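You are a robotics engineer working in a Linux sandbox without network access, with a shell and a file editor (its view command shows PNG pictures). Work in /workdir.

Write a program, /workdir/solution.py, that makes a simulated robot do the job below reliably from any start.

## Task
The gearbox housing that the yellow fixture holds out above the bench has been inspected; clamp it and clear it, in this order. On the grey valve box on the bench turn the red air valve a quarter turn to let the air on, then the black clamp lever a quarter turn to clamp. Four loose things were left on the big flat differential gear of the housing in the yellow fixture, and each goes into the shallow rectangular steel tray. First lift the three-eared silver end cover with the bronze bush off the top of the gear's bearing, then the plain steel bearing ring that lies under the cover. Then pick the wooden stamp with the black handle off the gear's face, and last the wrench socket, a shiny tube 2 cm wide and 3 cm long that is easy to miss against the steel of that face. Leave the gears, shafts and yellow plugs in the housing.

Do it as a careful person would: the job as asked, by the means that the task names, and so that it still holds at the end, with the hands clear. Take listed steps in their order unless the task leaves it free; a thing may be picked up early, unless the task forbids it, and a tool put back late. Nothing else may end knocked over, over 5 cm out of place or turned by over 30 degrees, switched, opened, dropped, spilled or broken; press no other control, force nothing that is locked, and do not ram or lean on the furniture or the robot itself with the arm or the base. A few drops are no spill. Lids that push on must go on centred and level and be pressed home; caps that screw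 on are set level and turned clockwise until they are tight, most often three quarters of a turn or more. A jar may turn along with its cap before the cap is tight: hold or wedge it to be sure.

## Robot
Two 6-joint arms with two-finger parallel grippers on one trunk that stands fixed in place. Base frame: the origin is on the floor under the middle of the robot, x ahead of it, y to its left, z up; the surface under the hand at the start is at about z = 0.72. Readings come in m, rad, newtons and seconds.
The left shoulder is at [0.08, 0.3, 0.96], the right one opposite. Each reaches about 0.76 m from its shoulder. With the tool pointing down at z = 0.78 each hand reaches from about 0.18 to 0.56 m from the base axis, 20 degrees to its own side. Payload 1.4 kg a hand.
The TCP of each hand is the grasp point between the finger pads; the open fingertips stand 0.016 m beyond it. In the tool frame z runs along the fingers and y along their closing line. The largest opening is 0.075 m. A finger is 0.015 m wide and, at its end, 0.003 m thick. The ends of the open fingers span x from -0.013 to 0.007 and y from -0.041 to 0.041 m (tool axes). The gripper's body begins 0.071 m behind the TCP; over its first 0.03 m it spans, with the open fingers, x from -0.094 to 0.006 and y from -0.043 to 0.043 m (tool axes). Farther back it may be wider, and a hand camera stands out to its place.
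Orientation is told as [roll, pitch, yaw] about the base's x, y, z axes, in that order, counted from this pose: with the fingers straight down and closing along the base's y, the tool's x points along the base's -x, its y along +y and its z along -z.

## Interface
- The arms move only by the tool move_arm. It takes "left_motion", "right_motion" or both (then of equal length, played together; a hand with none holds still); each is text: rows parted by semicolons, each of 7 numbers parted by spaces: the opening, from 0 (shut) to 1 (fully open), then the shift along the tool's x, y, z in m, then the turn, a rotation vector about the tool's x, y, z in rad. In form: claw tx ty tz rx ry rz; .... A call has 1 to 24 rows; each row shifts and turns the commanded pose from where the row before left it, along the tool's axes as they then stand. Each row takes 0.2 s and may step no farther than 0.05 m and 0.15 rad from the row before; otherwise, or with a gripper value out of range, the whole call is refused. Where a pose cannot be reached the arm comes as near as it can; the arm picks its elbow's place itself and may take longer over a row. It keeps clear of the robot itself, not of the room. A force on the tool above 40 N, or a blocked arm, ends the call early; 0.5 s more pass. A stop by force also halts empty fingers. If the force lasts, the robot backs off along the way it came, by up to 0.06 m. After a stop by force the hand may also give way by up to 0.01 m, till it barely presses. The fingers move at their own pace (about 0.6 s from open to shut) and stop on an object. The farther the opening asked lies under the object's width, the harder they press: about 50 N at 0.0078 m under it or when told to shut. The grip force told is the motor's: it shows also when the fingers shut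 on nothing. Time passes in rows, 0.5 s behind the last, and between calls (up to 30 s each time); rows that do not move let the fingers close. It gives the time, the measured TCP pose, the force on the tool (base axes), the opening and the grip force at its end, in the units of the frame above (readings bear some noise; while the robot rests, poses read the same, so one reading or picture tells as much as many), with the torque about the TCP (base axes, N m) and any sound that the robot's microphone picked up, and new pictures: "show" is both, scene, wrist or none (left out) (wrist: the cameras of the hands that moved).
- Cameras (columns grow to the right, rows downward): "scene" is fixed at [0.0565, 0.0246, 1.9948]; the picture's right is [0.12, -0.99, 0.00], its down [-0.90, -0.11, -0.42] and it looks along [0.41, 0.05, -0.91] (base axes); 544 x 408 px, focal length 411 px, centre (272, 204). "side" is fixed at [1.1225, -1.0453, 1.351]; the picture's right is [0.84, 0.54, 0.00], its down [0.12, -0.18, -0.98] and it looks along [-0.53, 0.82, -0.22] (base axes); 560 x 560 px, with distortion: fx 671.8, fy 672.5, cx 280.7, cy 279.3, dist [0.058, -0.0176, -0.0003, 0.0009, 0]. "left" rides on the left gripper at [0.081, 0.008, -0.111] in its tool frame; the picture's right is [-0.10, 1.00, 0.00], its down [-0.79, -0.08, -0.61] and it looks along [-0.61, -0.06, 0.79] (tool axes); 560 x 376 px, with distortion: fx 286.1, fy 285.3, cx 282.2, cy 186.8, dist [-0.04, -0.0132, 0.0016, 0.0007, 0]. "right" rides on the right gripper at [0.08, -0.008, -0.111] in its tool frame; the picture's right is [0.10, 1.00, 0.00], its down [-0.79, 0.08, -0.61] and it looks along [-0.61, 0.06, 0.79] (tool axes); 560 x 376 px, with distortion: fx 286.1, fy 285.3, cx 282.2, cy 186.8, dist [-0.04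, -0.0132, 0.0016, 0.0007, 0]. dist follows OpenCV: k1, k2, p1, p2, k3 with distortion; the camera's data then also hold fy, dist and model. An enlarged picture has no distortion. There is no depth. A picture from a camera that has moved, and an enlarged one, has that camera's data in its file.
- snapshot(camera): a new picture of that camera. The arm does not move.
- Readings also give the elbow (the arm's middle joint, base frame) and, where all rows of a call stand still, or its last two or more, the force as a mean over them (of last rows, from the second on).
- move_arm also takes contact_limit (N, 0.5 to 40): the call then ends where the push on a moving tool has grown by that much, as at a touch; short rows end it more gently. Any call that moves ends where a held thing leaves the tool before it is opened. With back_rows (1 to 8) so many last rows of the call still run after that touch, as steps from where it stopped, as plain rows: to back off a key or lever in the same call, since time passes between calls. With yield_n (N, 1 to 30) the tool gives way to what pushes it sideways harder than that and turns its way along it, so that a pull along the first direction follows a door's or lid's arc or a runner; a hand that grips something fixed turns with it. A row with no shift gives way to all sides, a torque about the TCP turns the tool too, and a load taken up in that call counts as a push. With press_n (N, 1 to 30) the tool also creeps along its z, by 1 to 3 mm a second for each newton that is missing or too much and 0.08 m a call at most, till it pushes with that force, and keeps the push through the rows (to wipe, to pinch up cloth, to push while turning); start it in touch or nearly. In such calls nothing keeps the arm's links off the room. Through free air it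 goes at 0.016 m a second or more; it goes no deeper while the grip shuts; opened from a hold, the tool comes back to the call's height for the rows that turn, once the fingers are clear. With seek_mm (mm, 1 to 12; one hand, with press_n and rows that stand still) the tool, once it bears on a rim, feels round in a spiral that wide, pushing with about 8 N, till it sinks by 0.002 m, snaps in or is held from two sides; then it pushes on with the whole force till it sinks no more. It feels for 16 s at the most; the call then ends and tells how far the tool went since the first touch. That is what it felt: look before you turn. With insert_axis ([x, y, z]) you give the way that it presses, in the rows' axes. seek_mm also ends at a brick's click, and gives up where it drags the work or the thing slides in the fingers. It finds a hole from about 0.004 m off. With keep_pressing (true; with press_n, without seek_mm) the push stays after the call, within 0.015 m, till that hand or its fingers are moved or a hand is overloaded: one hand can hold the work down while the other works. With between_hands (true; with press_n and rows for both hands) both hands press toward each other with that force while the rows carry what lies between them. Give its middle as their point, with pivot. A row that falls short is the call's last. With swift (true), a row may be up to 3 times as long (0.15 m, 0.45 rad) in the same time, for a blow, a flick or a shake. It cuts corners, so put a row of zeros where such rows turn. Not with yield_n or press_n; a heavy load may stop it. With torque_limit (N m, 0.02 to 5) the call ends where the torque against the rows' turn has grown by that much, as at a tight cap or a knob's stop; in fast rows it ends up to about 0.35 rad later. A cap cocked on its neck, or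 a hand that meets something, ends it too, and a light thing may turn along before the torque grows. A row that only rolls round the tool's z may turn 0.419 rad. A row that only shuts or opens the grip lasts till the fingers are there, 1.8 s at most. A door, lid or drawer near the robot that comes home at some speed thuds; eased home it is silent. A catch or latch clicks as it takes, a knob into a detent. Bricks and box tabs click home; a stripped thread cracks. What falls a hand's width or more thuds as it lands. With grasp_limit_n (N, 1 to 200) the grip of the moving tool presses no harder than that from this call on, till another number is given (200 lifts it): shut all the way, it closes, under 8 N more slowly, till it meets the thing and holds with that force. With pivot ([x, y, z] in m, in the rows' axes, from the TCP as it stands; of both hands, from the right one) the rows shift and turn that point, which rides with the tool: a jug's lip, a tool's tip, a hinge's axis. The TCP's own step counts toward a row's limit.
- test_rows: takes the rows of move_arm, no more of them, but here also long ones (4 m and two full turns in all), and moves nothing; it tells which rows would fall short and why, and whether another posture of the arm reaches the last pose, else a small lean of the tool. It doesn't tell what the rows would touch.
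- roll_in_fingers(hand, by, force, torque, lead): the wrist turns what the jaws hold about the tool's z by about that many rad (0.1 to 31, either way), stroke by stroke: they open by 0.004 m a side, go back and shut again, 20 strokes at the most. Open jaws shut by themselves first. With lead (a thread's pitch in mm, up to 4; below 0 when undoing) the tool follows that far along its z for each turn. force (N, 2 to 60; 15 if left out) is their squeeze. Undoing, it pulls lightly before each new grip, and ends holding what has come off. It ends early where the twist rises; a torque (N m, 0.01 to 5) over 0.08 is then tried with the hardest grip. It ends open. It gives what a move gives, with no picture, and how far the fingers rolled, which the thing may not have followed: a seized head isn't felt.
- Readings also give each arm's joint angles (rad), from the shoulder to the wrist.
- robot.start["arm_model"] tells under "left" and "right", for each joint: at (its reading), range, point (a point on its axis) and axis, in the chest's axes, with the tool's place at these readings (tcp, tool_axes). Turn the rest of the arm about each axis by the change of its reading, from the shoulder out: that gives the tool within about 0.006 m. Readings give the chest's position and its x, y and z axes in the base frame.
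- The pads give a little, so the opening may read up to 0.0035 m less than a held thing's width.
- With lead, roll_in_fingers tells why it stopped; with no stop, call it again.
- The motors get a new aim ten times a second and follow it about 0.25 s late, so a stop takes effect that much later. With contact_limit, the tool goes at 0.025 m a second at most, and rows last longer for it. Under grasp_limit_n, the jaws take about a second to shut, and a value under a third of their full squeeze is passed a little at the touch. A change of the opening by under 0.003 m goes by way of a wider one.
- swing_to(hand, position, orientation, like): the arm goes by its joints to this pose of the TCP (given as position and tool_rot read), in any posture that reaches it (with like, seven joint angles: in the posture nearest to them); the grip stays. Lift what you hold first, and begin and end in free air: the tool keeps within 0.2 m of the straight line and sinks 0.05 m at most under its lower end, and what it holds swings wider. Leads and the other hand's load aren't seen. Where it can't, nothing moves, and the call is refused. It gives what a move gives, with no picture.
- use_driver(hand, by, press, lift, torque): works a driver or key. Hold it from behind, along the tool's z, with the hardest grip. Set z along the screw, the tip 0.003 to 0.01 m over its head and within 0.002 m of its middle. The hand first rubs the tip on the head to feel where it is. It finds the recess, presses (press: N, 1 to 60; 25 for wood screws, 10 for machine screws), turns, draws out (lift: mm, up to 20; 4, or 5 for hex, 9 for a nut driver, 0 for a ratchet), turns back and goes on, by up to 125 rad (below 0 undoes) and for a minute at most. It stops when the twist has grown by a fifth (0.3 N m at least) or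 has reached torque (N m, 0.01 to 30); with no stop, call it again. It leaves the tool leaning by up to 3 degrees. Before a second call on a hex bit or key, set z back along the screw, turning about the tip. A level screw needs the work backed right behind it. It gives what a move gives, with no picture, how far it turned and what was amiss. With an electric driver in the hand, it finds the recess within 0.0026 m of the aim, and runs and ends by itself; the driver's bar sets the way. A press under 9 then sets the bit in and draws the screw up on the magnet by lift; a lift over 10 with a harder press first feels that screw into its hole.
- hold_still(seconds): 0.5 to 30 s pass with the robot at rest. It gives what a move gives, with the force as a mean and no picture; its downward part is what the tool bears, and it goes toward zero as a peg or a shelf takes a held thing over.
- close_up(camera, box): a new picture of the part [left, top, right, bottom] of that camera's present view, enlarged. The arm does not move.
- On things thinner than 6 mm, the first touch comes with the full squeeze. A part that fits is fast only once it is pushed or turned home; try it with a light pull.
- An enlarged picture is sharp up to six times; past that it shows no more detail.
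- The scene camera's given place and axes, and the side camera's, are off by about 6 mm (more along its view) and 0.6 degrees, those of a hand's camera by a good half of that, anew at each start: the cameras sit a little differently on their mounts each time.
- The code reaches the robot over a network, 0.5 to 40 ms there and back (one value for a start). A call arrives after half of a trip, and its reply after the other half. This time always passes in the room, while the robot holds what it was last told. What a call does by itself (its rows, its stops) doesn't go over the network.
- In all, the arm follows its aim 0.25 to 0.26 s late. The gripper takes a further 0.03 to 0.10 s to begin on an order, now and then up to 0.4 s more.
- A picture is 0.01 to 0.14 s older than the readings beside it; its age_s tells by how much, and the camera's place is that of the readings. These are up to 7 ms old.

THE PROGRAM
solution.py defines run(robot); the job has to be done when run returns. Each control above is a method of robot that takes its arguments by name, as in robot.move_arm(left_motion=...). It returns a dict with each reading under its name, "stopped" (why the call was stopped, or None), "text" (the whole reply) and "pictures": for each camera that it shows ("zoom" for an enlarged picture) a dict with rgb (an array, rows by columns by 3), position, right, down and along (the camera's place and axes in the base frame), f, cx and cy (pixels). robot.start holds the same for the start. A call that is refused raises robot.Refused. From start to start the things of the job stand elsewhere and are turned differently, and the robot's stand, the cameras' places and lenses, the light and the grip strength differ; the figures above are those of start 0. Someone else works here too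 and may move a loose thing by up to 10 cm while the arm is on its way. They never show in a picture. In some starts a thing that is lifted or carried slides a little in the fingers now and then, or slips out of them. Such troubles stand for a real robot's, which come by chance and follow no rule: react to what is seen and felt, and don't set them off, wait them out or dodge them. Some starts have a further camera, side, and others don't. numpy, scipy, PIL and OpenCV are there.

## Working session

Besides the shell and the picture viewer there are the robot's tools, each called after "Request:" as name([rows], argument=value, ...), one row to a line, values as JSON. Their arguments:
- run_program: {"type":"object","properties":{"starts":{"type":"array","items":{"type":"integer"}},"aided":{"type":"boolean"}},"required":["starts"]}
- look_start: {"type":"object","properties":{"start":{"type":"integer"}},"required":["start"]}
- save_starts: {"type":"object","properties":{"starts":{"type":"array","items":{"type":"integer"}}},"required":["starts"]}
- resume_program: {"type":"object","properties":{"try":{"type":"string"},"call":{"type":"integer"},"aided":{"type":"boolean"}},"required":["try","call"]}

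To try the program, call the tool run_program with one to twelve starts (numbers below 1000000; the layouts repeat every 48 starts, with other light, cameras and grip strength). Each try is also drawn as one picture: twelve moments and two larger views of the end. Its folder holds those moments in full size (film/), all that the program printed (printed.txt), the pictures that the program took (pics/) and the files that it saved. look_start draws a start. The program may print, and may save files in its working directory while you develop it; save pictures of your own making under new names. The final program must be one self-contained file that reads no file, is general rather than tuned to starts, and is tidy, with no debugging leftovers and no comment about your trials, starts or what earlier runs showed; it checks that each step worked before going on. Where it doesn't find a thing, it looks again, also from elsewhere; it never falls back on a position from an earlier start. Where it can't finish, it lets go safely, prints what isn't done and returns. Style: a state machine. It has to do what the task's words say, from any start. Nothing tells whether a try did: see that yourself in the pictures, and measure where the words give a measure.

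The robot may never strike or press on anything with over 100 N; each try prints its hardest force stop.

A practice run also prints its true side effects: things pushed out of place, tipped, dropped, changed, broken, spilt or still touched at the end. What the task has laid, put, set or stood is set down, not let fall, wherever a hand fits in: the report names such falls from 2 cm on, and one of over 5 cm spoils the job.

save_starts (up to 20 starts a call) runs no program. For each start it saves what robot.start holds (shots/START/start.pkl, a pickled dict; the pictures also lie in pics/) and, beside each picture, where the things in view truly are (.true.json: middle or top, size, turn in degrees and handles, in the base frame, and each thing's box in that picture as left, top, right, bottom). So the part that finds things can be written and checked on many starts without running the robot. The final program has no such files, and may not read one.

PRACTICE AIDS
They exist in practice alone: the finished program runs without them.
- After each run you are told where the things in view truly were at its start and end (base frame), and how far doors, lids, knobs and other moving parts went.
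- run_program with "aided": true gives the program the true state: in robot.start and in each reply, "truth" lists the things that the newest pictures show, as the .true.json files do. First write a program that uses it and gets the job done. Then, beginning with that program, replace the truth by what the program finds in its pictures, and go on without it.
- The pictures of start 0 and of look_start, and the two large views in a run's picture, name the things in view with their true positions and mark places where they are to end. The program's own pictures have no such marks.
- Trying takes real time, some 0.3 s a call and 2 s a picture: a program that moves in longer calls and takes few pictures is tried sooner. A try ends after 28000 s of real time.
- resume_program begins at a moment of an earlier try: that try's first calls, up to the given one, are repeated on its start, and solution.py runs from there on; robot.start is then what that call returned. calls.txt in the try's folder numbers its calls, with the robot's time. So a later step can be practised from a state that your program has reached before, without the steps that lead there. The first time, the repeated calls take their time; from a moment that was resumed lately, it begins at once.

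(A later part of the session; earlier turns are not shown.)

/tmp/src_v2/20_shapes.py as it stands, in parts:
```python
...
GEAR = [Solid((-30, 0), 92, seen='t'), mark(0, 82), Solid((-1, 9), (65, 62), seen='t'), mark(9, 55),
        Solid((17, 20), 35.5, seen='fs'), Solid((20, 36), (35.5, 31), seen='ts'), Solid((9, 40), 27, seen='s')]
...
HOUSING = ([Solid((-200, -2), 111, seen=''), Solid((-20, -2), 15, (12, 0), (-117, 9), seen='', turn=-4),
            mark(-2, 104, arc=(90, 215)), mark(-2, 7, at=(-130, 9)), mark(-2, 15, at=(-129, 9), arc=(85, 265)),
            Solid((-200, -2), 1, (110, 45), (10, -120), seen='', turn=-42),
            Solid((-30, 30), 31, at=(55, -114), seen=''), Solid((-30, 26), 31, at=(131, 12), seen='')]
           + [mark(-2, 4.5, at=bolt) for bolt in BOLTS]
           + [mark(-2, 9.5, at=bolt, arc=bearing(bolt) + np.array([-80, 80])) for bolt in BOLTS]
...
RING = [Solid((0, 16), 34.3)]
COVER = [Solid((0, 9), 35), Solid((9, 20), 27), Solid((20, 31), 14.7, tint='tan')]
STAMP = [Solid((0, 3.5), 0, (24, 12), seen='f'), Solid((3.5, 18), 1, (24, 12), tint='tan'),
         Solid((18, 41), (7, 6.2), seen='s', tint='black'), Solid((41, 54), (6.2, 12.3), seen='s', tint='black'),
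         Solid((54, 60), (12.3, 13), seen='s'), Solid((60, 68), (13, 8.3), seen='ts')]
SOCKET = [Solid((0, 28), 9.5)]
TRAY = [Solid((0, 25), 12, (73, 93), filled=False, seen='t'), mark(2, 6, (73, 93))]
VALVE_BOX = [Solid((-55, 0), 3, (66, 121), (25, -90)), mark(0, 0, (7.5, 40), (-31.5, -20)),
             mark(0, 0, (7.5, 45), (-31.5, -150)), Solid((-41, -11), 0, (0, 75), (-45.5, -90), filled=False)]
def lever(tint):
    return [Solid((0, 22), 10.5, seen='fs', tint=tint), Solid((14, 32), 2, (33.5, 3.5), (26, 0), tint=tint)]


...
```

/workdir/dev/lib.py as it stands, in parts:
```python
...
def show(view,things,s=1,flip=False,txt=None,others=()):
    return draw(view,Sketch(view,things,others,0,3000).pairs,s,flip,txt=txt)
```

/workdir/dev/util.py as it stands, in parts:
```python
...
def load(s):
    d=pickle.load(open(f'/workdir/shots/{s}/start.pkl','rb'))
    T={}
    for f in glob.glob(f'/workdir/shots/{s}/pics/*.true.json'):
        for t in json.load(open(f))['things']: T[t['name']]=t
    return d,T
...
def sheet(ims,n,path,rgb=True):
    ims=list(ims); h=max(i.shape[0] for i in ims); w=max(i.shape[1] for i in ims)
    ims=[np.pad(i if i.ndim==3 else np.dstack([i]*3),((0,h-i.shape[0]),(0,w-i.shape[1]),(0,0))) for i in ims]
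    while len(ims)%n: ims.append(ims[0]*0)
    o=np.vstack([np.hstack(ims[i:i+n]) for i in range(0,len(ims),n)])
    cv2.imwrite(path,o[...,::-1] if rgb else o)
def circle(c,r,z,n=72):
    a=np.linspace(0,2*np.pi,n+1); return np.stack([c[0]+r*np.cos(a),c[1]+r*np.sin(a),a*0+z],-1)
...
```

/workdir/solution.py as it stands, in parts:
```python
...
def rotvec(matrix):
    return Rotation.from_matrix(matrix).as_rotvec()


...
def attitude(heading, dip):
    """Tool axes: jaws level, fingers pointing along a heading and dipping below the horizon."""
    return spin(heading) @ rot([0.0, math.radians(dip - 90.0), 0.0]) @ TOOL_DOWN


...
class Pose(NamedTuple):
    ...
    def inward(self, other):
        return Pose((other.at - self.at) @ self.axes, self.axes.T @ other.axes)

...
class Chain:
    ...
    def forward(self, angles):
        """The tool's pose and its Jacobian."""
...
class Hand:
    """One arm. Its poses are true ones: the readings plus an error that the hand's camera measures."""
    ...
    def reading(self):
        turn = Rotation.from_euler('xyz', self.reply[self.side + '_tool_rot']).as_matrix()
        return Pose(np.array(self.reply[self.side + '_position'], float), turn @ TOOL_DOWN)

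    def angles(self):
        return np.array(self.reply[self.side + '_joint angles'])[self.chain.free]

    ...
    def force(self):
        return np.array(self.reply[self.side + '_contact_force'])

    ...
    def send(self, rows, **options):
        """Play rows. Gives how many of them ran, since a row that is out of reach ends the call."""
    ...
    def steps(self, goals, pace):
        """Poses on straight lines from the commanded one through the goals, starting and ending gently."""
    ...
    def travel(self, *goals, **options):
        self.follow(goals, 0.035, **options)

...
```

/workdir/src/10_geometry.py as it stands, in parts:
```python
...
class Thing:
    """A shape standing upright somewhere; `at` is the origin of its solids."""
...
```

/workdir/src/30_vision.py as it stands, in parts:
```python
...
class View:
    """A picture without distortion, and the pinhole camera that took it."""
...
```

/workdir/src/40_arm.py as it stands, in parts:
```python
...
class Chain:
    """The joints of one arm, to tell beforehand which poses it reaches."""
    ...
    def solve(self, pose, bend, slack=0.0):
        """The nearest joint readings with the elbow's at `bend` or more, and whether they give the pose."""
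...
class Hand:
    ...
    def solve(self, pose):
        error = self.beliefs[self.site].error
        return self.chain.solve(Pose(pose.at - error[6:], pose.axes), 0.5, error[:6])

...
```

View /tmp/v/a.png

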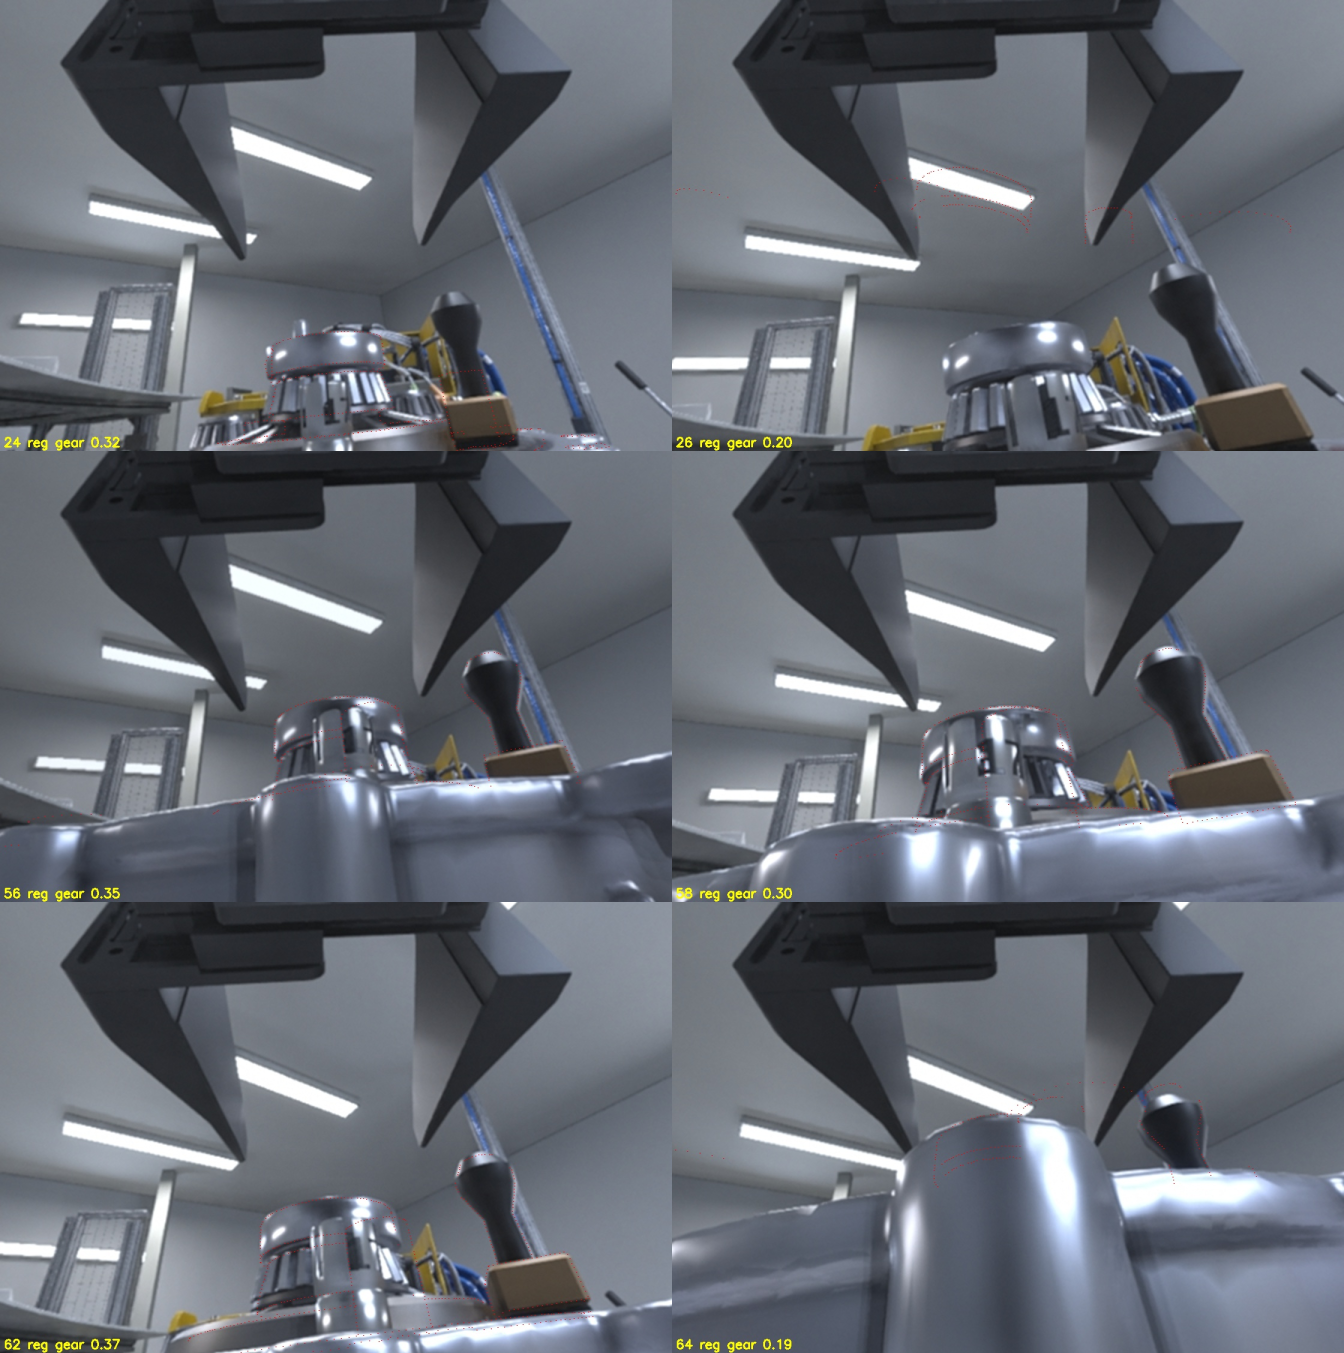

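```bash
cd /workdir; cat > dev/e6.py <<'E'
import pickle
def run(robot):
    h = Hand(robot, 'left'); rng = np.random.default_rng(1); data = []
    def rec(tag): data.append(dict(tag=tag, cmd=tuple(h.command), read=tuple(h.reading()), q=h.angles(), F=h.force()))
    p0 = Pose(np.array([0.40, 0.40, 1.05]), attitude(20, 45))
    h.travel(p0)
    q0 = np.array([0.55, 0.55, 0.7, 0.75, 1.1, -0.2]); q0[0] = 0.6
    h.travel(Pose(np.array([0.42, 0.42, 1.27]), attitude(20, 25)))
    q = h.angles(); q[2] = 0.75; q[3] += 0.1
    def go(q, pace=0.008):
        poses = h.steps([h.chain.forward(q)[0]], pace)
        rows = [b.inward(p) for b, p in zip([h.command, *poses], poses)]
        h.send([np.r_[r.at, rotvec(r.axes)] for r in rows]); rec('m'); data[-1]['qc'] = q.copy()
    go(q, 0.02); base = q.copy()
    for k in range(70):
        sc = np.array([0.012, 0.015, 0.025, 0.025, 0.02, 0.02]) * rng.choice([0.4, 1, 2])
        q = base + 0.8 * (q - base) + rng.normal(0, 1, 6) * sc
        go(q)
        if k % 10 == 0:
            h.reply = robot.hold_still(seconds=2); rec('s'); data[-1]['qc'] = q.copy()
    pickle.dump(data, open('fr.pkl', 'wb'))
E
cat src/*.py dev/e6.py > solution.py
```

```text
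(no output)
```

Request:
run_program(starts=[4,8], aided=true)

```text
start 4: the program ran to its end; ended at 112 s after 80 calls; force stops 0; side effects: none; picture: runs/023_start4/film.png
truly, at the start (base frame, m): red air valve middle [0.63, -0.096, 0.794], turned to 0.0 degrees (shut 0.0, open 90.0); black clamp lever middle [0.646, -0.205, 0.794], turned to 90.0 degrees (shut 0.0, open 90.0); bearing end cover middle [0.68, 0.296, 1.227], turned -90.0 degrees; steel drip tray middle [0.426, -0.122, 0.732], turned -46.0 degrees; bearing outer ring middle [0.677, 0.299, 1.209], turned -90.0 degrees; inspection stamp middle [0.608, 0.258, 1.195], turned -59.0 degrees; socket middle [0.615, 0.34, 1.175], turned -90.0 degrees; taper roller bearing middle [0.61, 0.28, 0.735], turned -60.0 degrees; taper roller bearing middle [0.61, 0.36, 0.735], turned -90.0 degrees; taper roller bearing middle [0.61, 0.2, 0.735], turned -30.0 degrees; blue parts tray middle [0.66, 0.24, 0.729], turned -90.0 degrees; taper roller bearing middle [0.61, 0.12, 0.735], turned 0.0 degrees; differential gear middle [0.677, 0.299, 1.111], turned -39.0 degrees; gauge power key middle [0.678, -0.58, 0.855], slid to -0.0 (shut 0.0, open 0.002); short-pinion output shaft middle [0.732, 0.185, 1.082], turned -22.0 degrees; plugs drawer middle [0.436, -0.02, 0.597], slid to 0.0 (shut 0.0, open 0.36)
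truly, at the end (base frame, m): red air valve middle [0.63, -0.096, 0.794], turned to 0.0 degrees (shut 0.0, open 90.0); black clamp lever middle [0.646, -0.205, 0.794], turned to 90.0 degrees (shut 0.0, open 90.0); bearing end cover middle [0.68, 0.296, 1.227], turned -90.0 degrees; steel drip tray middle [0.426, -0.122, 0.732], turned -46.0 degrees; bearing outer ring middle [0.677, 0.299, 1.209], turned -90.0 degrees; inspection stamp middle [0.608, 0.258, 1.195], turned -59.0 degrees; socket middle [0.615, 0.34, 1.175], turned -90.0 degrees; bronze bush middle [0.68, 0.296, 1.238], slid to 0.0 (shut 0.0, open 0.011); yellow dust plug middle [0.174, 0.624, 1.383], turned -90.0 degrees; input shaft middle [0.268, 0.71, 1.357], turned -16.0 degrees; gearbox housing middle [0.219, 0.787, 1.294], turned -67.0 degrees; differential gear middle [0.677, 0.299, 1.111], turned -39.0 degrees; gauge power key middle [0.678, -0.58, 0.855], slid to -0.0 (shut 0.0, open 0.002); plugs drawer middle [0.436, -0.02, 0.597], slid to 0.0 (shut 0.0, open 0.36); short-pinion output shaft middle [0.158, 0.725, 1.314], turned -50.0 degrees; gauge plunger middle [0.69, -0.58, 0.801], slid to -0.0 (shut 0.0, open 0.037)
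truly, parts that move: red air valve turns from 0 (shut) to 90 (open) degrees: 0 at the start, 0 to 0 on the way, 0 at the end; black clamp lever turns from 0 (shut) to 90 (open) degrees: 90 at the start, 90 to 90 on the way, 90 at the end; gauge power key slides from 0 (shut) to 2 (open) mm: -0 at the start, -0 to -0 on the way, -0 at the end; plugs drawer slides from 0 (shut) to 360 (open) mm: 0 at the start, 0 to 0 on the way, 0 at the end; bronze bush slides from 0 (shut) to 11 (open) mm: 0 at the start, 0 to 0 on the way, 0 at the end; gauge plunger slides from 0 (shut) to 37 (open) mm: -0 at the start, -0 to -0 on the way, -0 at the end

start 8: the program ran to its end; ended at 112 s after 80 calls; force stops 0; side effects: none; picture: runs/023_start8/film.png
truly, at the start (base frame, m): red air valve middle [0.53, -0.146, 0.794], turned to 0.0 degrees (shut 0.0, open 90.0); black clamp lever middle [0.546, -0.255, 0.794], turned to 90.0 degrees (shut 0.0, open 90.0); bearing end cover middle [0.58, 0.246, 1.227], turned -90.0 degrees; steel drip tray middle [0.307, -0.179, 0.732], turned -163.0 degrees; bearing outer ring middle [0.577, 0.249, 1.209], turned -90.0 degrees; inspection stamp middle [0.508, 0.208, 1.195], turned -59.0 degrees; socket middle [0.515, 0.29, 1.175], turned -90.0 degrees; taper roller bearing middle [0.51, 0.31, 0.735], turned -90.0 degrees; taper roller bearing middle [0.51, 0.23, 0.735], turned -60.0 degrees; taper roller bearing middle [0.51, 0.15, 0.735], turned -30.0 degrees; blue parts tray middle [0.56, 0.19, 0.729], turned -90.0 degrees; taper roller bearing middle [0.51, 0.07, 0.735], turned 0.0 degrees; differential gear middle [0.577, 0.249, 1.111], turned -39.0 degrees; plugs drawer middle [0.336, -0.07,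 0.597], slid to 0.0 (shut 0.0, open 0.36); gauge plunger middle [0.59, -0.63, 0.801], slid to -0.0 (shut 0.0, open 0.037); bolts drawer middle [0.336, -0.57, 0.597], slid to 0.0 (shut 0.0, open 0.36)
truly, at the end (base frame, m): red air valve middle [0.53, -0.146, 0.794], turned to 0.0 degrees (shut 0.0, open 90.0); black clamp lever middle [0.546, -0.255, 0.794], turned to 90.0 degrees (shut 0.0, open 90.0); bearing end cover middle [0.58, 0.246, 1.227], turned -90.0 degrees; steel drip tray middle [0.307, -0.179, 0.732], turned -163.0 degrees; bearing outer ring middle [0.577, 0.249, 1.209], turned -90.0 degrees; inspection stamp middle [0.508, 0.208, 1.195], turned -59.0 degrees; socket middle [0.515, 0.29, 1.175], turned -90.0 degrees; bronze bush middle [0.58, 0.246, 1.238], slid to 0.0 (shut 0.0, open 0.011); differential gear middle [0.577, 0.249, 1.111], turned -39.0 degrees; wide-gear output shaft middle [0.708, 0.261, 1.079], turned -5.0 degrees; plugs drawer middle [0.336, -0.07, 0.597], slid to 0.0 (shut 0.0, open 0.36); input shaft middle [0.168, 0.66, 1.357], turned -16.0 degrees; short-pinion output shaft middle [0.632, 0.135, 1.082], turned -22.0 degrees; gauge plunger middle [0.59, -0.63, 0.801], slid to -0.0 (shut 0.0, open 0.037); bolts drawer middle [0.336, -0.57, 0.597], slid to 0.0 (shut 0.0, open 0.36); taper roller bearing middle [0.51, 0.07, 0.735], turned 0.0 degrees
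truly, parts that move: red air valve turns from 0 (shut) to 90 (open) degrees: 0 at the start, 0 to 0 on the way, 0 at the end; black clamp lever turns from 0 (shut) to 90 (open) degrees: 90 at the start, 90 to 90 on the way, 90 at the end; plugs drawer slides from 0 (shut) to 360 (open) mm: 0 at the start, 0 to 0 on the way, 0 at the end; gauge plunger slides from 0 (shut) to 37 (open) mm: -0 at the start, -0 to -0 on the way, -0 at the end; bolts drawer slides from 0 (shut) to 360 (open) mm: 0 at the start, 0 to 0 on the way, 0 at the end; bronze bush slides from 0 (shut) to 11 (open) mm: 0 at the start, 0 to 0 on the way, 0 at the end
```

```bash
cd /workdir/dev; cat > f1.py <<'E'
from lib import *
import matplotlib; matplotlib.use('Agg'); import matplotlib.pyplot as plt
fig,ax=plt.subplots(2,6,figsize=(16,6))
for r,s in enumerate((4,8)):
    D=pickle.load(open(f'../runs/023_start{s}/fr.pkl','rb'))
    qc=np.array([d['qc'] for d in D]); q=np.array([d['q'] for d in D])
    for j in range(6):
        ax[r,j].plot(np.diff(q[:,j])*1000,(qc-q)[1:,j]*1000,'.'); ax[r,j].grid()
    print([np.round((q[i]-q[i-1])*1000) for i,d in enumerate(D) if d['tag']=='s'])
plt.tight_layout(); plt.savefig('/tmp/v/a.png',dpi=80)
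E
python f1.py
```

```text
Traceback (most recent call last):
  File "/workdir/dev/f1.py", line 2, in <module>
    import matplotlib; matplotlib.use('Agg'); import matplotlib.pyplot as plt
    ^^^^^^^^^^^^^^^^^
ModuleNotFoundError: No module named 'matplotlib'
```

```bash
cd /workdir/dev; cat > f1.py <<'E'
from lib import *
im=np.full((600,1500,3),255,np.uint8)
for r,s in enumerate((4,8)):
    D=pickle.load(open(f'../runs/023_start{s}/fr.pkl','rb'))
    qc=np.array([d['qc'] for d in D]); q=np.array([d['q'] for d in D])
    for j in range(6):
        x0,y0=125+250*j,150+300*r
        for k in (-20,-10,0,10,20): cv2.line(im,(x0-115,y0+5*k),(x0+115,y0+5*k),(200,200,200))
        cv2.line(im,(x0,y0-140),(x0,y0+140),(200,200,200))
        for a,b in zip(np.diff(q[:,j])*1000,(qc-q)[1:,j]*1000): cv2.circle(im,(int(x0+np.clip(2*a,-115,115)),int(y0-5*np.clip(b,-29,29))),2,(200,0,0),-1)
    print([np.round((q[i]-q[i-1])*1000) for i,d in enumerate(D) if d['tag']=='s'][:3])
cv2.imwrite('/tmp/v/a.png',im)
E
python f1.py
```

```text
[array([ 0.,  0., -1.,  0.,  0.,  0.]), array([ 2.,  3., -4.,  0.,  0.,  0.]), array([1., 0., 0., 0., 0., 0.])]
[array([1., 0., 0., 0., 0., 0.]), array([ 0.,  0.,  3.,  0., -2.,  0.]), array([0., 0., 0., 0., 0., 0.])]
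```

View /tmp/v/a.png

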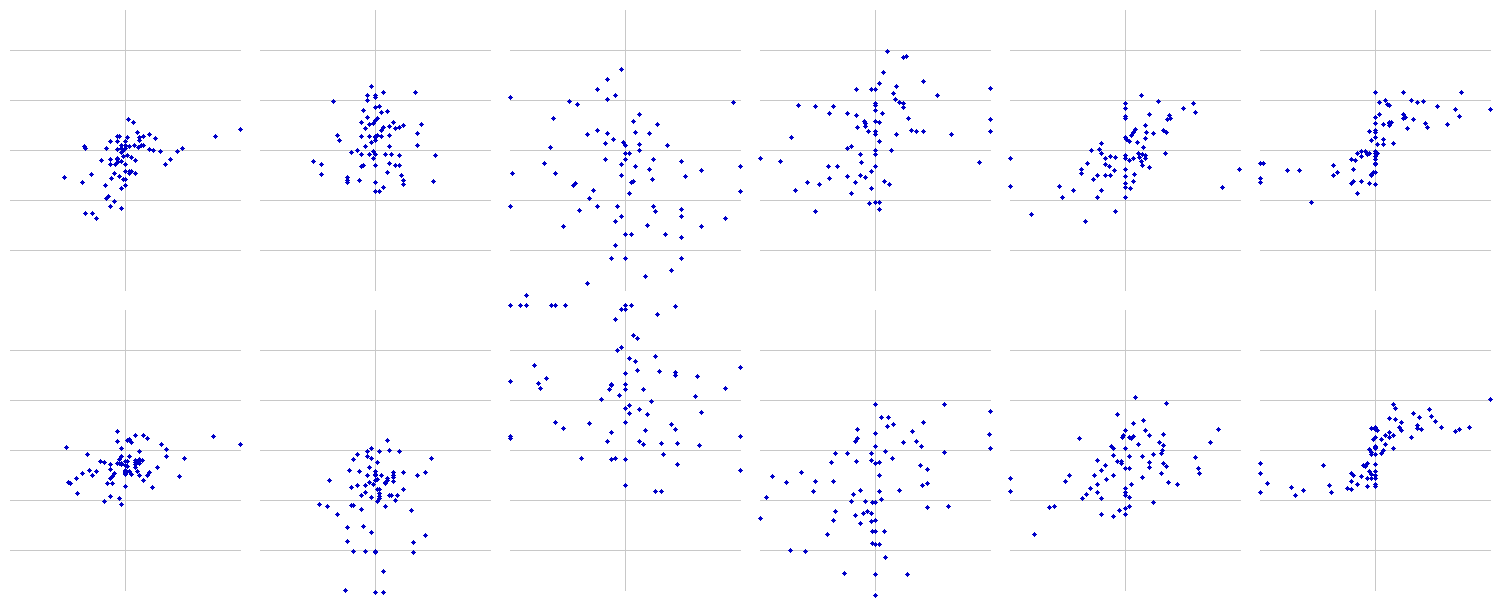

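```bash
cd /workdir/dev; cat > f2.py <<'E'
from lib import *
np.set_printoptions(precision=0,linewidth=200,formatter={'float':lambda x:'%4.0f'%x})
s=4
D=pickle.load(open(f'../runs/023_start{s}/fr.pkl','rb')); d0,T=load(s); ch=Chain(d0,'left')
for a,b in list(zip(D,D[1:]))[:44]:
    J=ch.forward(b['q'])[1]
    lag=np.r_[b['cmd'][0]-b['read'][0],rotvec(b['cmd'][1]@b['read'][1].T)]
    fk=ch.forward(b['q'])[0]
    print(b['tag'],'dqc',(b['qc']-a['qc'])[:5]*1000,'dq',(b['q']-a['q'])[:5]*1000,'lag',(b['qc']-b['q'])[:5]*1000,'J',np.linalg.solve(J,lag)[:5]*1000,'xyz',lag[:3]*1000,'dcz %3.0f'%(1000*(b['cmd'][0]-a['cmd'][0])[2]))
E
python f2.py
```

```text
m dqc [  10    5  -33   23    9] dq [   9   12  -37   24   10] lag [   1   -3    0    4   -1] J [   0   -3    0    4   -3] xyz [  -1   -1   -0] dcz   4
s dqc [   0    0    0    0    0] dq [   0    0   -1    0    0] lag [   1   -3    1    4   -1] J [  -0   -3    2    3   -3] xyz [  -1   -1   -0] dcz   0
m dqc [   5    4   14   -4    9] dq [   5    6   12    0    9] lag [   1   -5    3   -0   -1] J [  -0   -3    4   -1   -2] xyz [  -1   -0   -0] dcz  -5
m dqc [  -9    7    5  -11  -19] dq [  -5    0   12  -12  -12] lag [  -3    3   -4    1   -8] J [  -4    3   -5    1   -9] xyz [   1    0    0] dcz  -2
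m dqc [  -1  -12   67   49 -108] dq [  -4   -6   54   52 -109] lag [   0   -3   10   -2   -7] J [   2   -4   12   -4   -5] xyz [   1   -1   -2] dcz -29
m dqc [  -3    0   -9   10   13] dq [   0   -1    0    2    7] lag [  -3   -2    1    5   -1] J [  -4   -1   -1    8   -4] xyz [  -2    0   -1] dcz   1
m dqc [  24    9    8  -26  -14] dq [  23    3    5  -12  -10] lag [  -2    4    4   -9   -5] J [  -2    6   -1   -6   -4] xyz [   3    0   -0] dcz   0
m dqc [ -20  -13  -12  -32   20] dq [ -17   -9  -10  -34   10] lag [  -5   -0    1   -6    5] J [  -4   -1    2   -8    4] xyz [   0    2    1] dcz  15
m dqc [  -1   -8    7   21   24] dq [  -4   -7    7   11   23] lag [  -2   -1    1    3    6] J [  -4   -0   -3    5    4] xyz [  -2    2   -0] dcz  -4
m dqc [  -7   15  -36   17   13] dq [  -9    6  -23   10   12] lag [   0    8  -12   10    7] J [  -1   10  -17   12    6] xyz [  -0    2   -0] dcz   4
m dqc [  -7    0   11  -58  -34] dq [  -1    7    0  -40  -22] lag [  -6    1   -1   -8   -5] J [  -5    2   -3   -8   -5] xyz [   1    1    2] dcz   9
m dqc [   5   10  -46    9   42] dq [  -4    0  -31   -5   29] lag [   3   11  -15    6    8] J [   0   10  -15    5    6] xyz [   1    1    1] dcz  10
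s dqc [   0    0    0    0    0] dq [   2    3   -4    0    0] lag [   1    8  -11    6    8] J [   0    8  -15    8    6] xyz [   0    1    0] dcz   0
m dqc [  -3    1    7   10    6] dq [  -4    0   11    2   11] lag [   2    9  -15   13    3] J [  -1   10  -16   14    3] xyz [  -0    1   -1] dcz  -5
m dqc [  -4    8    8  -42  -16] dq [  -1   12   -2  -23  -12] lag [  -1    5   -5   -6   -1] J [  -1    3   -4   -6   -2] xyz [   1    0    2] dcz   4
m dqc [  19  -25    2   29   30] dq [  15  -14    3   11   22] lag [   2   -6   -7   13    7] J [   2   -5  -10   14    6] xyz [  -4   -1    2] dcz   1
m dqc [  -3   -4   28  -55    2] dq [  -3   -7   16  -30    5] lag [   3   -3    5  -12    4] J [   1   -2    1   -9    2] xyz [   0   -0    2] dcz   4
m dqc [ -18    5  -21   34    2] dq [  -5   -3   -2   12    7] lag [ -10    5  -13    9   -1] J [ -12    4  -13    7   -4] xyz [  -2    3    1] dcz  -2
m dqc [   5   -6  -15   23    3] dq [  -4   -5   -7   14    0] lag [  -2    4  -22   19    2] J [  -2    5  -24   20    3] xyz [  -3    0    2] dcz   2
m dqc [   3   -2   24    2    4] dq [   0   -6   14    9    0] lag [   2    8  -11   11    6] J [   3    9  -14   14   10] xyz [  -0    1   -1] dcz  -8
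m dqc [ -11   11   36  -38  -47] dq [  -5   14   30  -23  -33] lag [  -5    5   -5   -3   -7] J [  -6    4   -3   -5   -9] xyz [   1    1    1] dcz  -8
m dqc [  34  -16  -40   23   -5] dq [  29  -21  -19    4   -7] lag [   0   10  -27   15   -5] J [   0   11  -29   19   -5] xyz [  -1   -1    2] dcz  14
m dqc [   9  -10   13   -5  -21] dq [   6   -3    3   -2  -22] lag [   4    3  -17   12   -4] J [   2    2  -13   10   -6] xyz [  -2   -2    2] dcz   0
s dqc [   0    0    0    0    0] dq [   1    0    0    0    0] lag [   3    3  -17   12   -4] J [   1    2  -13   10   -5] xyz [  -2   -1    2] dcz   0
m dqc [ -17    4  -32  -23   46] dq [ -12   10  -59   -5   35] lag [  -2   -3   10   -6    7] J [  -3   -4   13   -6    8] xyz [   0    2   -2] dcz  14
m dqc [  10   -9   -9   30   19] dq [   2  -12    5   21   17] lag [   6   -1   -3    4   10] J [   6   -0   -5    5    7] xyz [  -1   -1    1] dcz  -1
m dqc [   6   -4  -22  -19   -4] dq [  12   -7  -14  -23    3] lag [   0    3  -11    7    3] J [  -1    4  -14    8    2] xyz [  -1   -0    2] dcz  13
m dqc [  -4   -7    9   16    3] dq [  -2   -5    4   17    9] lag [  -2    1   -6    6   -3] J [  -2   -2   -2    2   -1] xyz [  -1   -0    1] dcz  -4
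m dqc [   1   28   40  102   13] dq [  -1   30   38  105    9] lag [  -0   -1   -4    4    0] J [   0    1   -7    7    3] xyz [  -1    0    1] dcz -44
m dqc [  -6    5   -2   -8  -65] dq [  -4    1    2   -9  -63] lag [  -2    3   -9    5   -2] J [  -3    6  -13    9   -2] xyz [  -0    0    1] dcz   1
m dqc [ -10  -17   15   18   25] dq [  -7   -8    7   14   19] lag [  -6   -6   -0    8    4] J [  -4   -7    3    6    7] xyz [  -4    1    0] dcz  -3
m dqc [  68   30  -61  -58   13] dq [  58   21  -56  -47   14] lag [   4    3   -5   -2    3] J [   4   -0    2   -8    2] xyz [   1   -1    1] dcz  22
m dqc [ -14   -5   21    2  -15] dq [  -7   -7   28   -5   -8] lag [  -3    5  -12    5   -3] J [  -0    3   -9    3   -1] xyz [  -0   -0    1] dcz  -6
m dqc [   1    1   18  -34   47] dq [  -2   -4   28  -38   34] lag [   0   11  -22    9    9] J [  -0   10  -20    8    6] xyz [   0    1    2] dcz   1
s dqc [   0    0    0    0    0] dq [   0    0    0    0    0] lag [   0   11  -22    9    9] J [   0   10  -20    9    7] xyz [   0    1    2] dcz   0
m dqc [ -17    1   -6   -1   -9] dq [ -10    7  -18    8    2] lag [  -7    5  -10   -0   -2] J [  -8    5  -13    1   -3] xyz [  -0    2    3] dcz   2
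m dqc [ -12    6  -14   -7   -9] dq [ -20    2   -5  -14  -12] lag [   1    9  -19    7    1] J [   0   11  -23   11    1] xyz [   0    0    2] dcz   4
m dqc [ -20   -9   -0   -8    5] dq [ -20   -2   -5   -5    0] lag [   0    1  -14    5    7] J [  -0    4  -21    8    6] xyz [  -2    1    4] dcz   5
m dqc [ -10   -5  -28  -24  -47] dq [  -2    4  -40  -14  -31] lag [  -8   -8   -3   -5  -10] J [  -7   -4   -7   -4   -7] xyz [  -2    0    5] dcz  17
m dqc [ -28  -22   29   27   -3] dq [ -30  -27   28   18  -13] lag [  -5   -3   -2    4    0] J [  -7   -1   -6    7   -5] xyz [  -2    1    1] dcz  -9
m dqc [   8  -17   24  -16   -9] dq [   5  -14   21   -7   -5] lag [  -2   -5    1   -5   -4] J [  -3   -3   -3   -2   -5] xyz [  -1   -1    2] dcz   1
m dqc [  -1   14  -80   95   -9] dq [   2    4  -68   78  -10] lag [  -5    5  -11   12   -3] J [  -4    5  -12   13   -1] xyz [  -1    1   -1] dcz   0
m dqc [  -1   10    8  -16   22] dq [  -7    9   -6    0    8] lag [   2    5    2   -3   11] J [   0    5    2   -6   10] xyz [   2    2   -1] dcz  -2
m dqc [   7    0    6  -10   16] dq [   7    3   14  -14   21] lag [   2    3   -6    0    6] J [   1    5   -8    1    4] xyz [   1    0    1] dcz   0
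```

```bash
cd /workdir/dev; cat > f3.py <<'E'
from lib import *
from scipy.optimize import least_squares
np.set_printoptions(precision=1,linewidth=200,formatter={'float':lambda x:'%5.1f'%x})
for s in (4,8):
    D=pickle.load(open(f'../runs/023_start{s}/fr.pkl','rb')); d0,T=load(s); ch=Chain(d0,'left')
    A=[];y=[];R=[]
    for a,b in list(zip(D,D[1:])):
        J=ch.forward(b['q'])[1]; dq=b['q']-a['q']
        lag=np.r_[b['cmd'][0]-b['read'][0],rotvec(b['cmd'][1]@b['read'][1].T)]
        R.append((J,dq,lag,b['cmd'][0]-a['cmd'][0],b['tag']))
        if (abs(dq)>0.0015).sum()==6:
            A.append(np.c_[J[3:]*np.sign(dq),np.eye(3)]); y.append(lag[3:])
    A=np.concatenate(A); y=np.concatenate(y); x=np.linalg.lstsq(A,y,rcond=None)[0]; print(s,len(y)//3,'b',x*1000,'res',np.std(A@x-y)*1000,np.std(y)*1000)
    prev=None
    for J,dq,lag,dc,tag in R[:32 if s==4 else 0]:
        ok=(abs(dq[:5])>0.0015).all()
        print(tag,'step',dc*1000,'lag',lag[:3]*1000,'fric',J[:3]@(np.sign(dq)*x[:6])*1000,'trim',(J[:3]@(np.sign(dq)*x[:6])-lag[:3])*1000 if ok else '')
E
python f3.py
```

```text
4 37 b [  2.4   0.6   0.6   2.1   2.9   5.5  -1.5  -1.5   1.0] res 3.484033583044224 5.6376121540993465
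m step [ -3.8  -2.6   4.3] lag [ -1.2  -0.8  -0.1] fric [ -0.1  -0.1  -0.5] trim [  1.1   0.7  -0.3]
s step [  0.0   0.0   0.0] lag [ -1.2  -0.7  -0.2] fric [ -0.1  -0.0   0.2] trim 
m step [  3.4   1.4  -5.2] lag [ -0.6  -0.2  -0.1] fric [  0.3  -0.0  -0.4] trim 
m step [  4.4   1.2  -1.6] lag [  0.6   0.3   0.4] fric [  0.2   0.4   0.3] trim 
m step [  1.1 -14.8 -29.1] lag [  0.6  -1.1  -2.1] fric [ -0.6   0.4  -0.4] trim [ -1.2   1.6   1.7]
m step [ -2.5   1.9   0.7] lag [ -1.5   0.2  -1.0] fric [ -0.5   0.1  -0.3] trim 
m step [  9.8  -9.2   0.0] lag [  2.6   0.2  -0.3] fric [  0.9  -1.4   0.1] trim [ -1.8  -1.6   0.4]
m step [ -4.3   8.9  15.1] lag [  0.3   2.2   1.1] fric [ -0.3   1.0   0.8] trim [ -0.6  -1.1  -0.3]
m step [ -5.7   3.2  -4.1] lag [ -1.5   1.9  -0.0] fric [ -0.8   1.1  -0.5] trim [  0.8  -0.8  -0.4]
m step [ -1.9   4.9   3.8] lag [ -0.1   1.8  -0.2] fric [ -0.6   1.5  -0.4] trim [ -0.5  -0.4  -0.3]
m step [  8.8  -1.5   8.6] lag [  1.2   1.1   1.9] fric [  0.4   0.2   0.3] trim 
m step [ -3.8   4.2  10.2] lag [  1.3   1.0   0.7] fric [ -0.2   1.1   0.6] trim 
s step [  0.0   0.0   0.0] lag [  0.4   0.8   0.4] fric [  0.4  -0.8   0.0] trim 
m step [ -0.5   2.2  -4.9] lag [ -0.0   0.8  -0.9] fric [ -0.5   1.0  -0.7] trim 
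m step [  8.8   0.2   3.8] lag [  1.4   0.2   1.7] fric [  0.3   0.2   0.5] trim 
m step [-10.7  -6.8   1.2] lag [ -4.3  -1.2   2.0] fric [ -0.2  -0.7  -0.5] trim [  4.2   0.5  -2.5]
m step [  6.6   3.4   4.2] lag [  0.3  -0.1   2.2] fric [ -0.3   1.3   0.5] trim [ -0.7   1.4  -1.8]
m step [ -5.5   4.9  -2.3] lag [ -1.6   3.0   1.3] fric [ -0.8   0.9  -0.1] trim [  0.8  -2.1  -1.4]
m step [ -6.0  -2.5   1.9] lag [ -3.3   0.0   2.3] fric [ -0.8   0.9  -0.1] trim 
m step [  1.6   0.7  -7.8] lag [ -0.0   0.9  -1.1] fric [ -0.4   0.1  -0.5] trim 
m step [ 13.0  -0.4  -7.8] lag [  1.4   1.0   0.8] fric [  0.4   0.5   0.1] trim [ -1.1  -0.5  -0.7]
m step [ -9.2 -15.5  14.2] lag [ -0.8  -1.1   2.0] fric [ -0.2  -1.2  -0.1] trim [  0.6  -0.1  -2.1]
m step [ -0.2  -6.4   0.2] lag [ -1.5  -1.9   1.7] fric [  0.3  -1.0   0.5] trim [  1.9   0.9  -1.2]
s step [  0.0   0.0   0.0] lag [ -1.6  -1.5   1.7] fric [  0.2  -0.8   0.0] trim 
m step [ -3.8  12.8  14.4] lag [  0.1   2.2  -1.6] fric [ -0.1   1.6   0.5] trim [ -0.2  -0.7   2.0]
m step [ -8.0  -0.6  -0.9] lag [ -1.1  -0.9   0.6] fric [ -0.3  -0.2  -0.5] trim [  0.8   0.7  -1.1]
m step [ -1.5  -5.1  12.8] lag [ -1.3  -0.1   1.5] fric [  0.0  -0.6   0.8] trim [  1.3  -0.5  -0.7]
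m step [ -3.4   1.2  -4.4] lag [ -1.4  -0.1   0.9] fric [ -0.6   0.9  -0.5] trim [  0.8   1.0  -1.3]
m step [  3.9   3.8 -44.5] lag [ -1.3   0.4   0.6] fric [ -0.5   1.5  -0.8] trim 
m step [  5.4  -9.4   0.9] lag [ -0.2   0.1   0.6] fric [  0.5   0.2   0.1] trim 
m step [ -8.6   5.2  -3.5] lag [ -3.5   1.2   0.1] fric [ -0.7   0.9  -0.4] trim [  2.8  -0.3  -0.5]
m step [ 15.7 -14.3  22.5] lag [  1.1  -0.7   1.1] fric [  0.4   0.0   0.5] trim [ -0.7   0.7  -0.6]
8 41 b [  1.9   3.0   1.9   1.6   3.3   4.8   0.0  -3.9  -0.6] res 4.25657490432235 5.979101879849122
```

```bash
cd /workdir/dev; cat >> lib.py <<'E'

SH={'COVER':COVER,'RING':RING,'STAMP':STAMP,'SOCKET':SOCKET,'TRAY':TRAY,'VALVE_BOX':VALVE_BOX,'gear':GEAR+HOUSING,'red':lever('red'),'black':lever('black')}
def loadlook(f):
    L=pickle.load(open(f,'rb')); rgb=cv2.imdecode(L['jpg'],1)
    a=L['axes']; v=View(dict(position=L['eye'],right=a[:,0],down=a[:,1],along=a[:,2],f=L['f'],cx=L['centre'][0]+.5,cy=L['centre'][1]+.5,rgb=rgb))
    L['view']=v; L['th']=[Thing(SH[n],at,yaw) for n,at,yaw in L['things']]; L['names']=[t[0] for t in L['things']]; L['file']=f
    return L
def crop(view,things,box,s,txt=None):
    im=show(view,things,s); x0,y0,x1,y1=box; im=im[y0*s:y1*s,x0*s:x1*s][::-1,::-1].copy()
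    if txt: cv2.putText(im,txt,(4,16),0,0.5,(255,255,0),1,cv2.LINE_AA)
    return im
E
python - <<'E'
from lib import *
ims=[]
for n,box,s in ((21,(190,10,400,150),4),(7,(190,10,400,150),4),(62,(80,0,360,187),3),(12,(80,0,360,187),3)):
    L=loadlook('../runs/022_start4/look%03d.pkl'%n); ims.append(cv2.resize(crop(L['view'],L['th'],box,s,str(n)),(840,560)))
sheet(ims,2,'/tmp/v/a.png')
print(L['truth'][:3])
E
```

```text
[{'name': 'red air valve', 'centre': [0.63, -0.096, 0.794], 'handles': [[0.63, -0.116, 0.799]], 'moves': 'turns', 'axis': [0.0, 0.0, 1.0], 'pivot': [0.63, -0.08, 0.775], 'now': 0.0, 'shut_open': [0.0, 90.0]}, {'name': 'black clamp lever', 'centre': [0.646, -0.205, 0.794], 'handles': [[0.666, -0.205, 0.799]], 'moves': 'turns', 'axis': [0.0, 0.0, 1.0], 'pivot': [0.63, -0.205, 0.775], 'now': 90.0, 'shut_open': [0.0, 90.0]}, {'name': 'bearing end cover', 'centre': [0.68, 0.296, 1.227], 'size': [0.084, 0.084, 0.02], 'yaw': -90.0, 'tilt': 0, 'foot_top_z': [1.217, 1.237]}]
```

View /tmp/v/a.png

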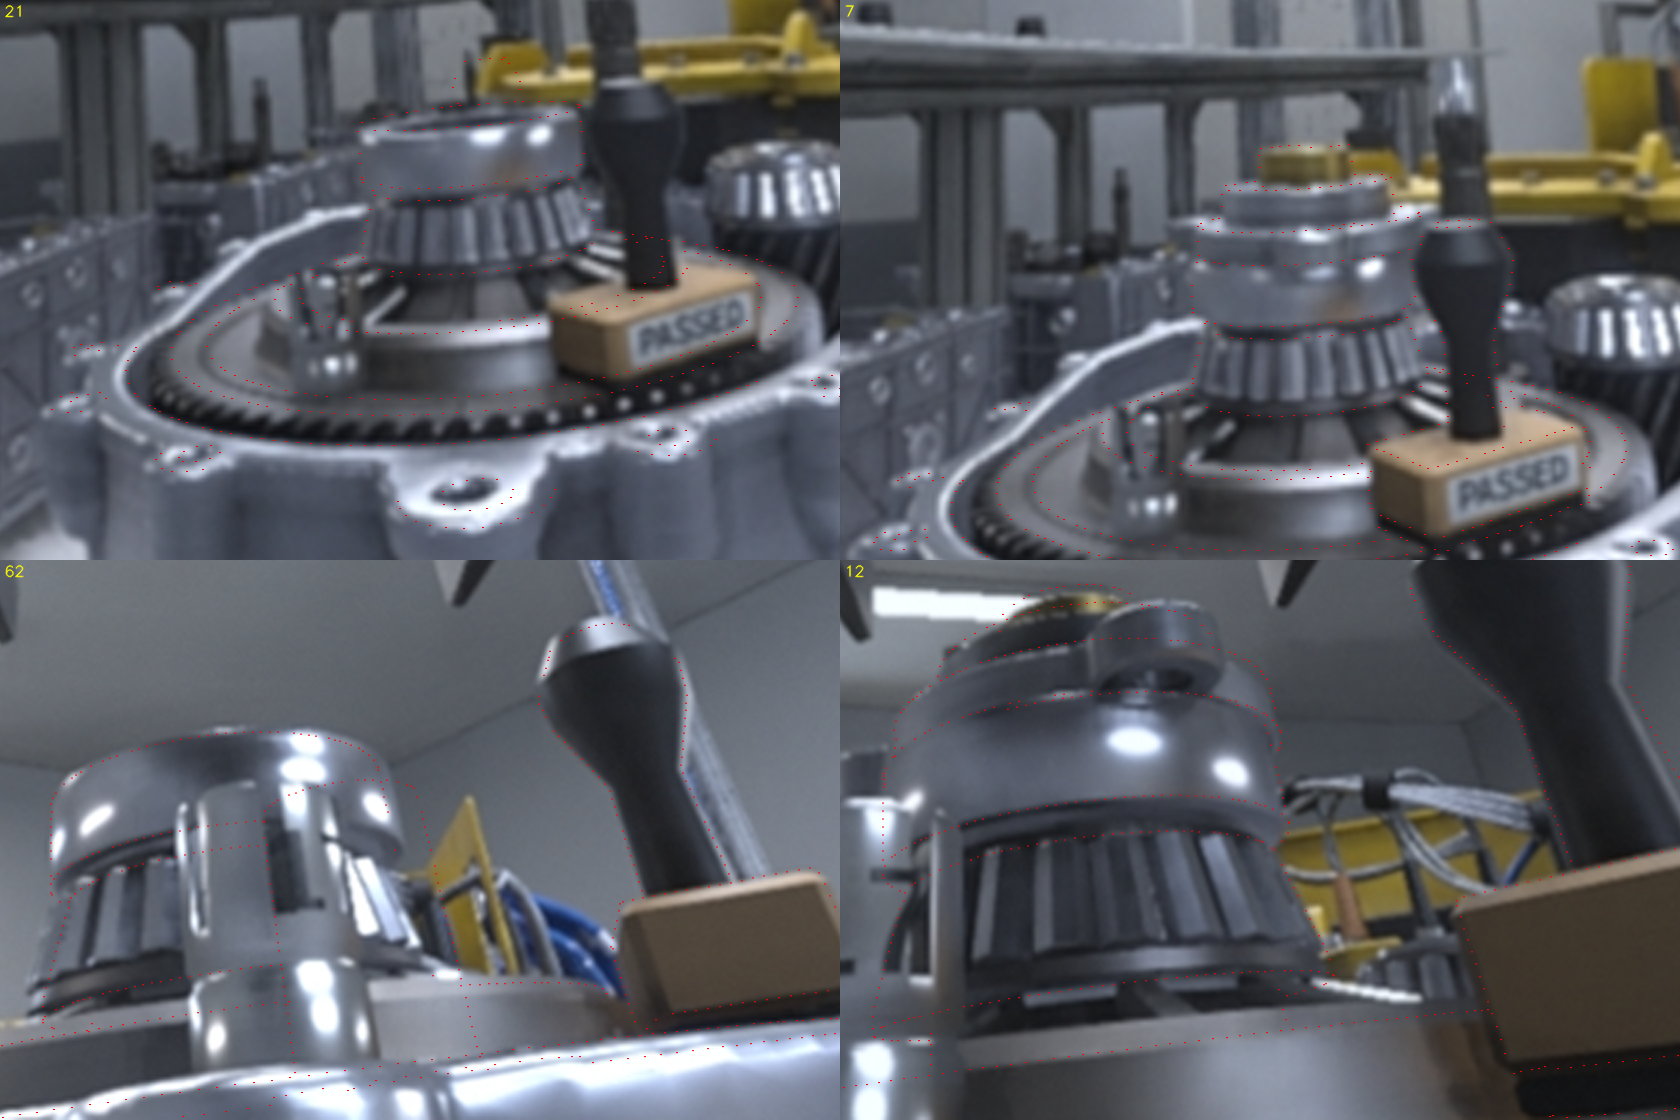

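```bash
cd /workdir/dev; python - <<'E'
from lib import *
L=loadlook('../runs/022_start4/look021.pkl'); print(L['things'])
E
grep -n "seek" ../runs/022_start4/log.txt | sed -n 1,30p | cut -c1-140
```

```text
[('gear', array([0.6807, 0.2929, 1.161 ]), 0.17727546012948645), ('RING', array([0.6806, 0.2927, 1.201 ]), 0.0), ('STAMP', array([0.7663, 0.2823, 1.161 ]), -87.95866842507358)]
2:[  0.0]   seek other4 [] at [ 925.7 -511.9] yaw -48 moved [11.8 15. ] e 0.06 t 0.43
3:[  0.0]   seek other4 [] at [1125.1  -27.3] yaw -85 moved [18.7  3.2] e 0.12 t 0.68
4:[  0.0]   seek other4 [] at [640.  -82.3] yaw 0 moved [ 1.2 22. ] e 0.65 t 0.72
12:[  0.0]   seek other4 [1] at [639.8 -83. ] yaw 0 moved [-0.1 -0.8] e 0.69 t 0.95
13:[  0.0]   seek other7 [] at [681.6 291. ] yaw 0 moved [ 81.6 291. ] e 0.38 t 0.54
14:[  0.0]   seek other7 [2] at [680.7 292.9] yaw 0 moved [-0.9  1.9] e 0.49 t 0.43
15:[  0.0]   seek other32 [3] at [681.3 293.6] yaw 0 moved [0.6 0.7] e 0.69 t 0.00
16:[  0.0]   seek steel drip tray [] at [ 439.6 -125.1] yaw -46 moved [  19.6 -125.1] e 0.57 t 0.00
19:[  8.0]   seek bearing end cover [4] at [683.  289.9] yaw 0 moved [ 2.3 -3.1] e 0.59 t 0.38
20:[  8.0]   seek inspection stamp [5] at [612.1 252.8] yaw -59 moved [-68.6 -40.1] e 0.54 t 0.36
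21:[  8.0]   seek inspection stamp [6] at [612.1 252.8] yaw -59 moved [ 0. -0.] e 0.54 t 0.38
27:[ 15.0]   seek bearing end cover [9] at [682.5 290.7] yaw 0 moved [-0.5  0.8] e 0.37 t 0.69
30:[ 18.3]   seek bearing end cover [11] at [682.  290.3] yaw 0 moved [-0.5 -0.4] e 0.28 t 0.28
33:[ 22.2]   seek bearing end cover [13] at [685.3 289.5] yaw 0 moved [ 3.2 -0.8] e 0.33 t 0.00
47:[ 40.2]   seek steel drip tray [] at [ 439.5 -125.2] yaw -46 moved [-0.1 -0.1] e 0.56 t 0.00
65:[ 61.1]   seek bearing end cover [17] at [ 423.6 -173.6] yaw -34 moved [ 0.3 -7.6] e 0.54 t 0.72
68:[ 67.9]   seek bearing outer ring [18] at [680.6 292.7] yaw 0 moved [-0.2 -0.2] e 0.61 t 0.00
69:[ 67.9]   seek inspection stamp [19] at [766.5 282. ] yaw -91 moved [ 85.8 -11. ] e 0.14 t 0.45
70:[ 67.9]   seek inspection stamp [20] at [766.3 282.3] yaw -88 moved [-0.3  0.3] e 0.16 t 0.47
72:[ 67.9]   seek socket [22, 23] at [603.1 271.9] yaw 0 moved [-6.6 -5.1] e 0.14 t 0.00
75:[ 73.9]   seek bearing outer ring [25] at [683.2 293.7] yaw 0 moved [2.6 0.9] e 0.50 t 0.00
78:[ 77.4]   seek bearing outer ring [27] at [676.1 295.7] yaw 0 moved [-7.1  2. ] e 0.29 t 0.00
86:[ 91.6]   seek bearing outer ring [29] at [680.6 292.7] yaw 0 moved [ 4.5 -2.9] e 0.60 t 0.00
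87:[ 91.6]   seek inspection stamp [30] at [612.2 252.9] yaw -59 moved [-68.6 -40.1] e 0.54 t 0.36
88:[ 91.6]   seek inspection stamp [31] at [612.1 253. ] yaw -59 moved [-0.1  0.1] e 0.57 t 0.40
94:[ 96.0]   seek bearing outer ring [33] at [680.6 292.8] yaw 0 moved [0. 0.] e 0.62 t 0.00
95:[ 96.0]   seek inspection stamp [34] at [612.2 252.9] yaw -59 moved [-68.6 -40.1] e 0.54 t 0.36
96:[ 96.0]   seek inspection stamp [35] at [612.1 253. ] yaw -59 moved [-0.1  0.1] e 0.57 t 0.40
102:[100.4]   seek bearing outer ring [37] at [680.6 292.8] yaw 0 moved [ 0. -0.] e 0.62 t 0.00
103:[100.4]   seek inspection stamp [38] at [612.1 252.9] yaw -59 moved [-68.6 -40.1] e 0.54 t 0.36
```

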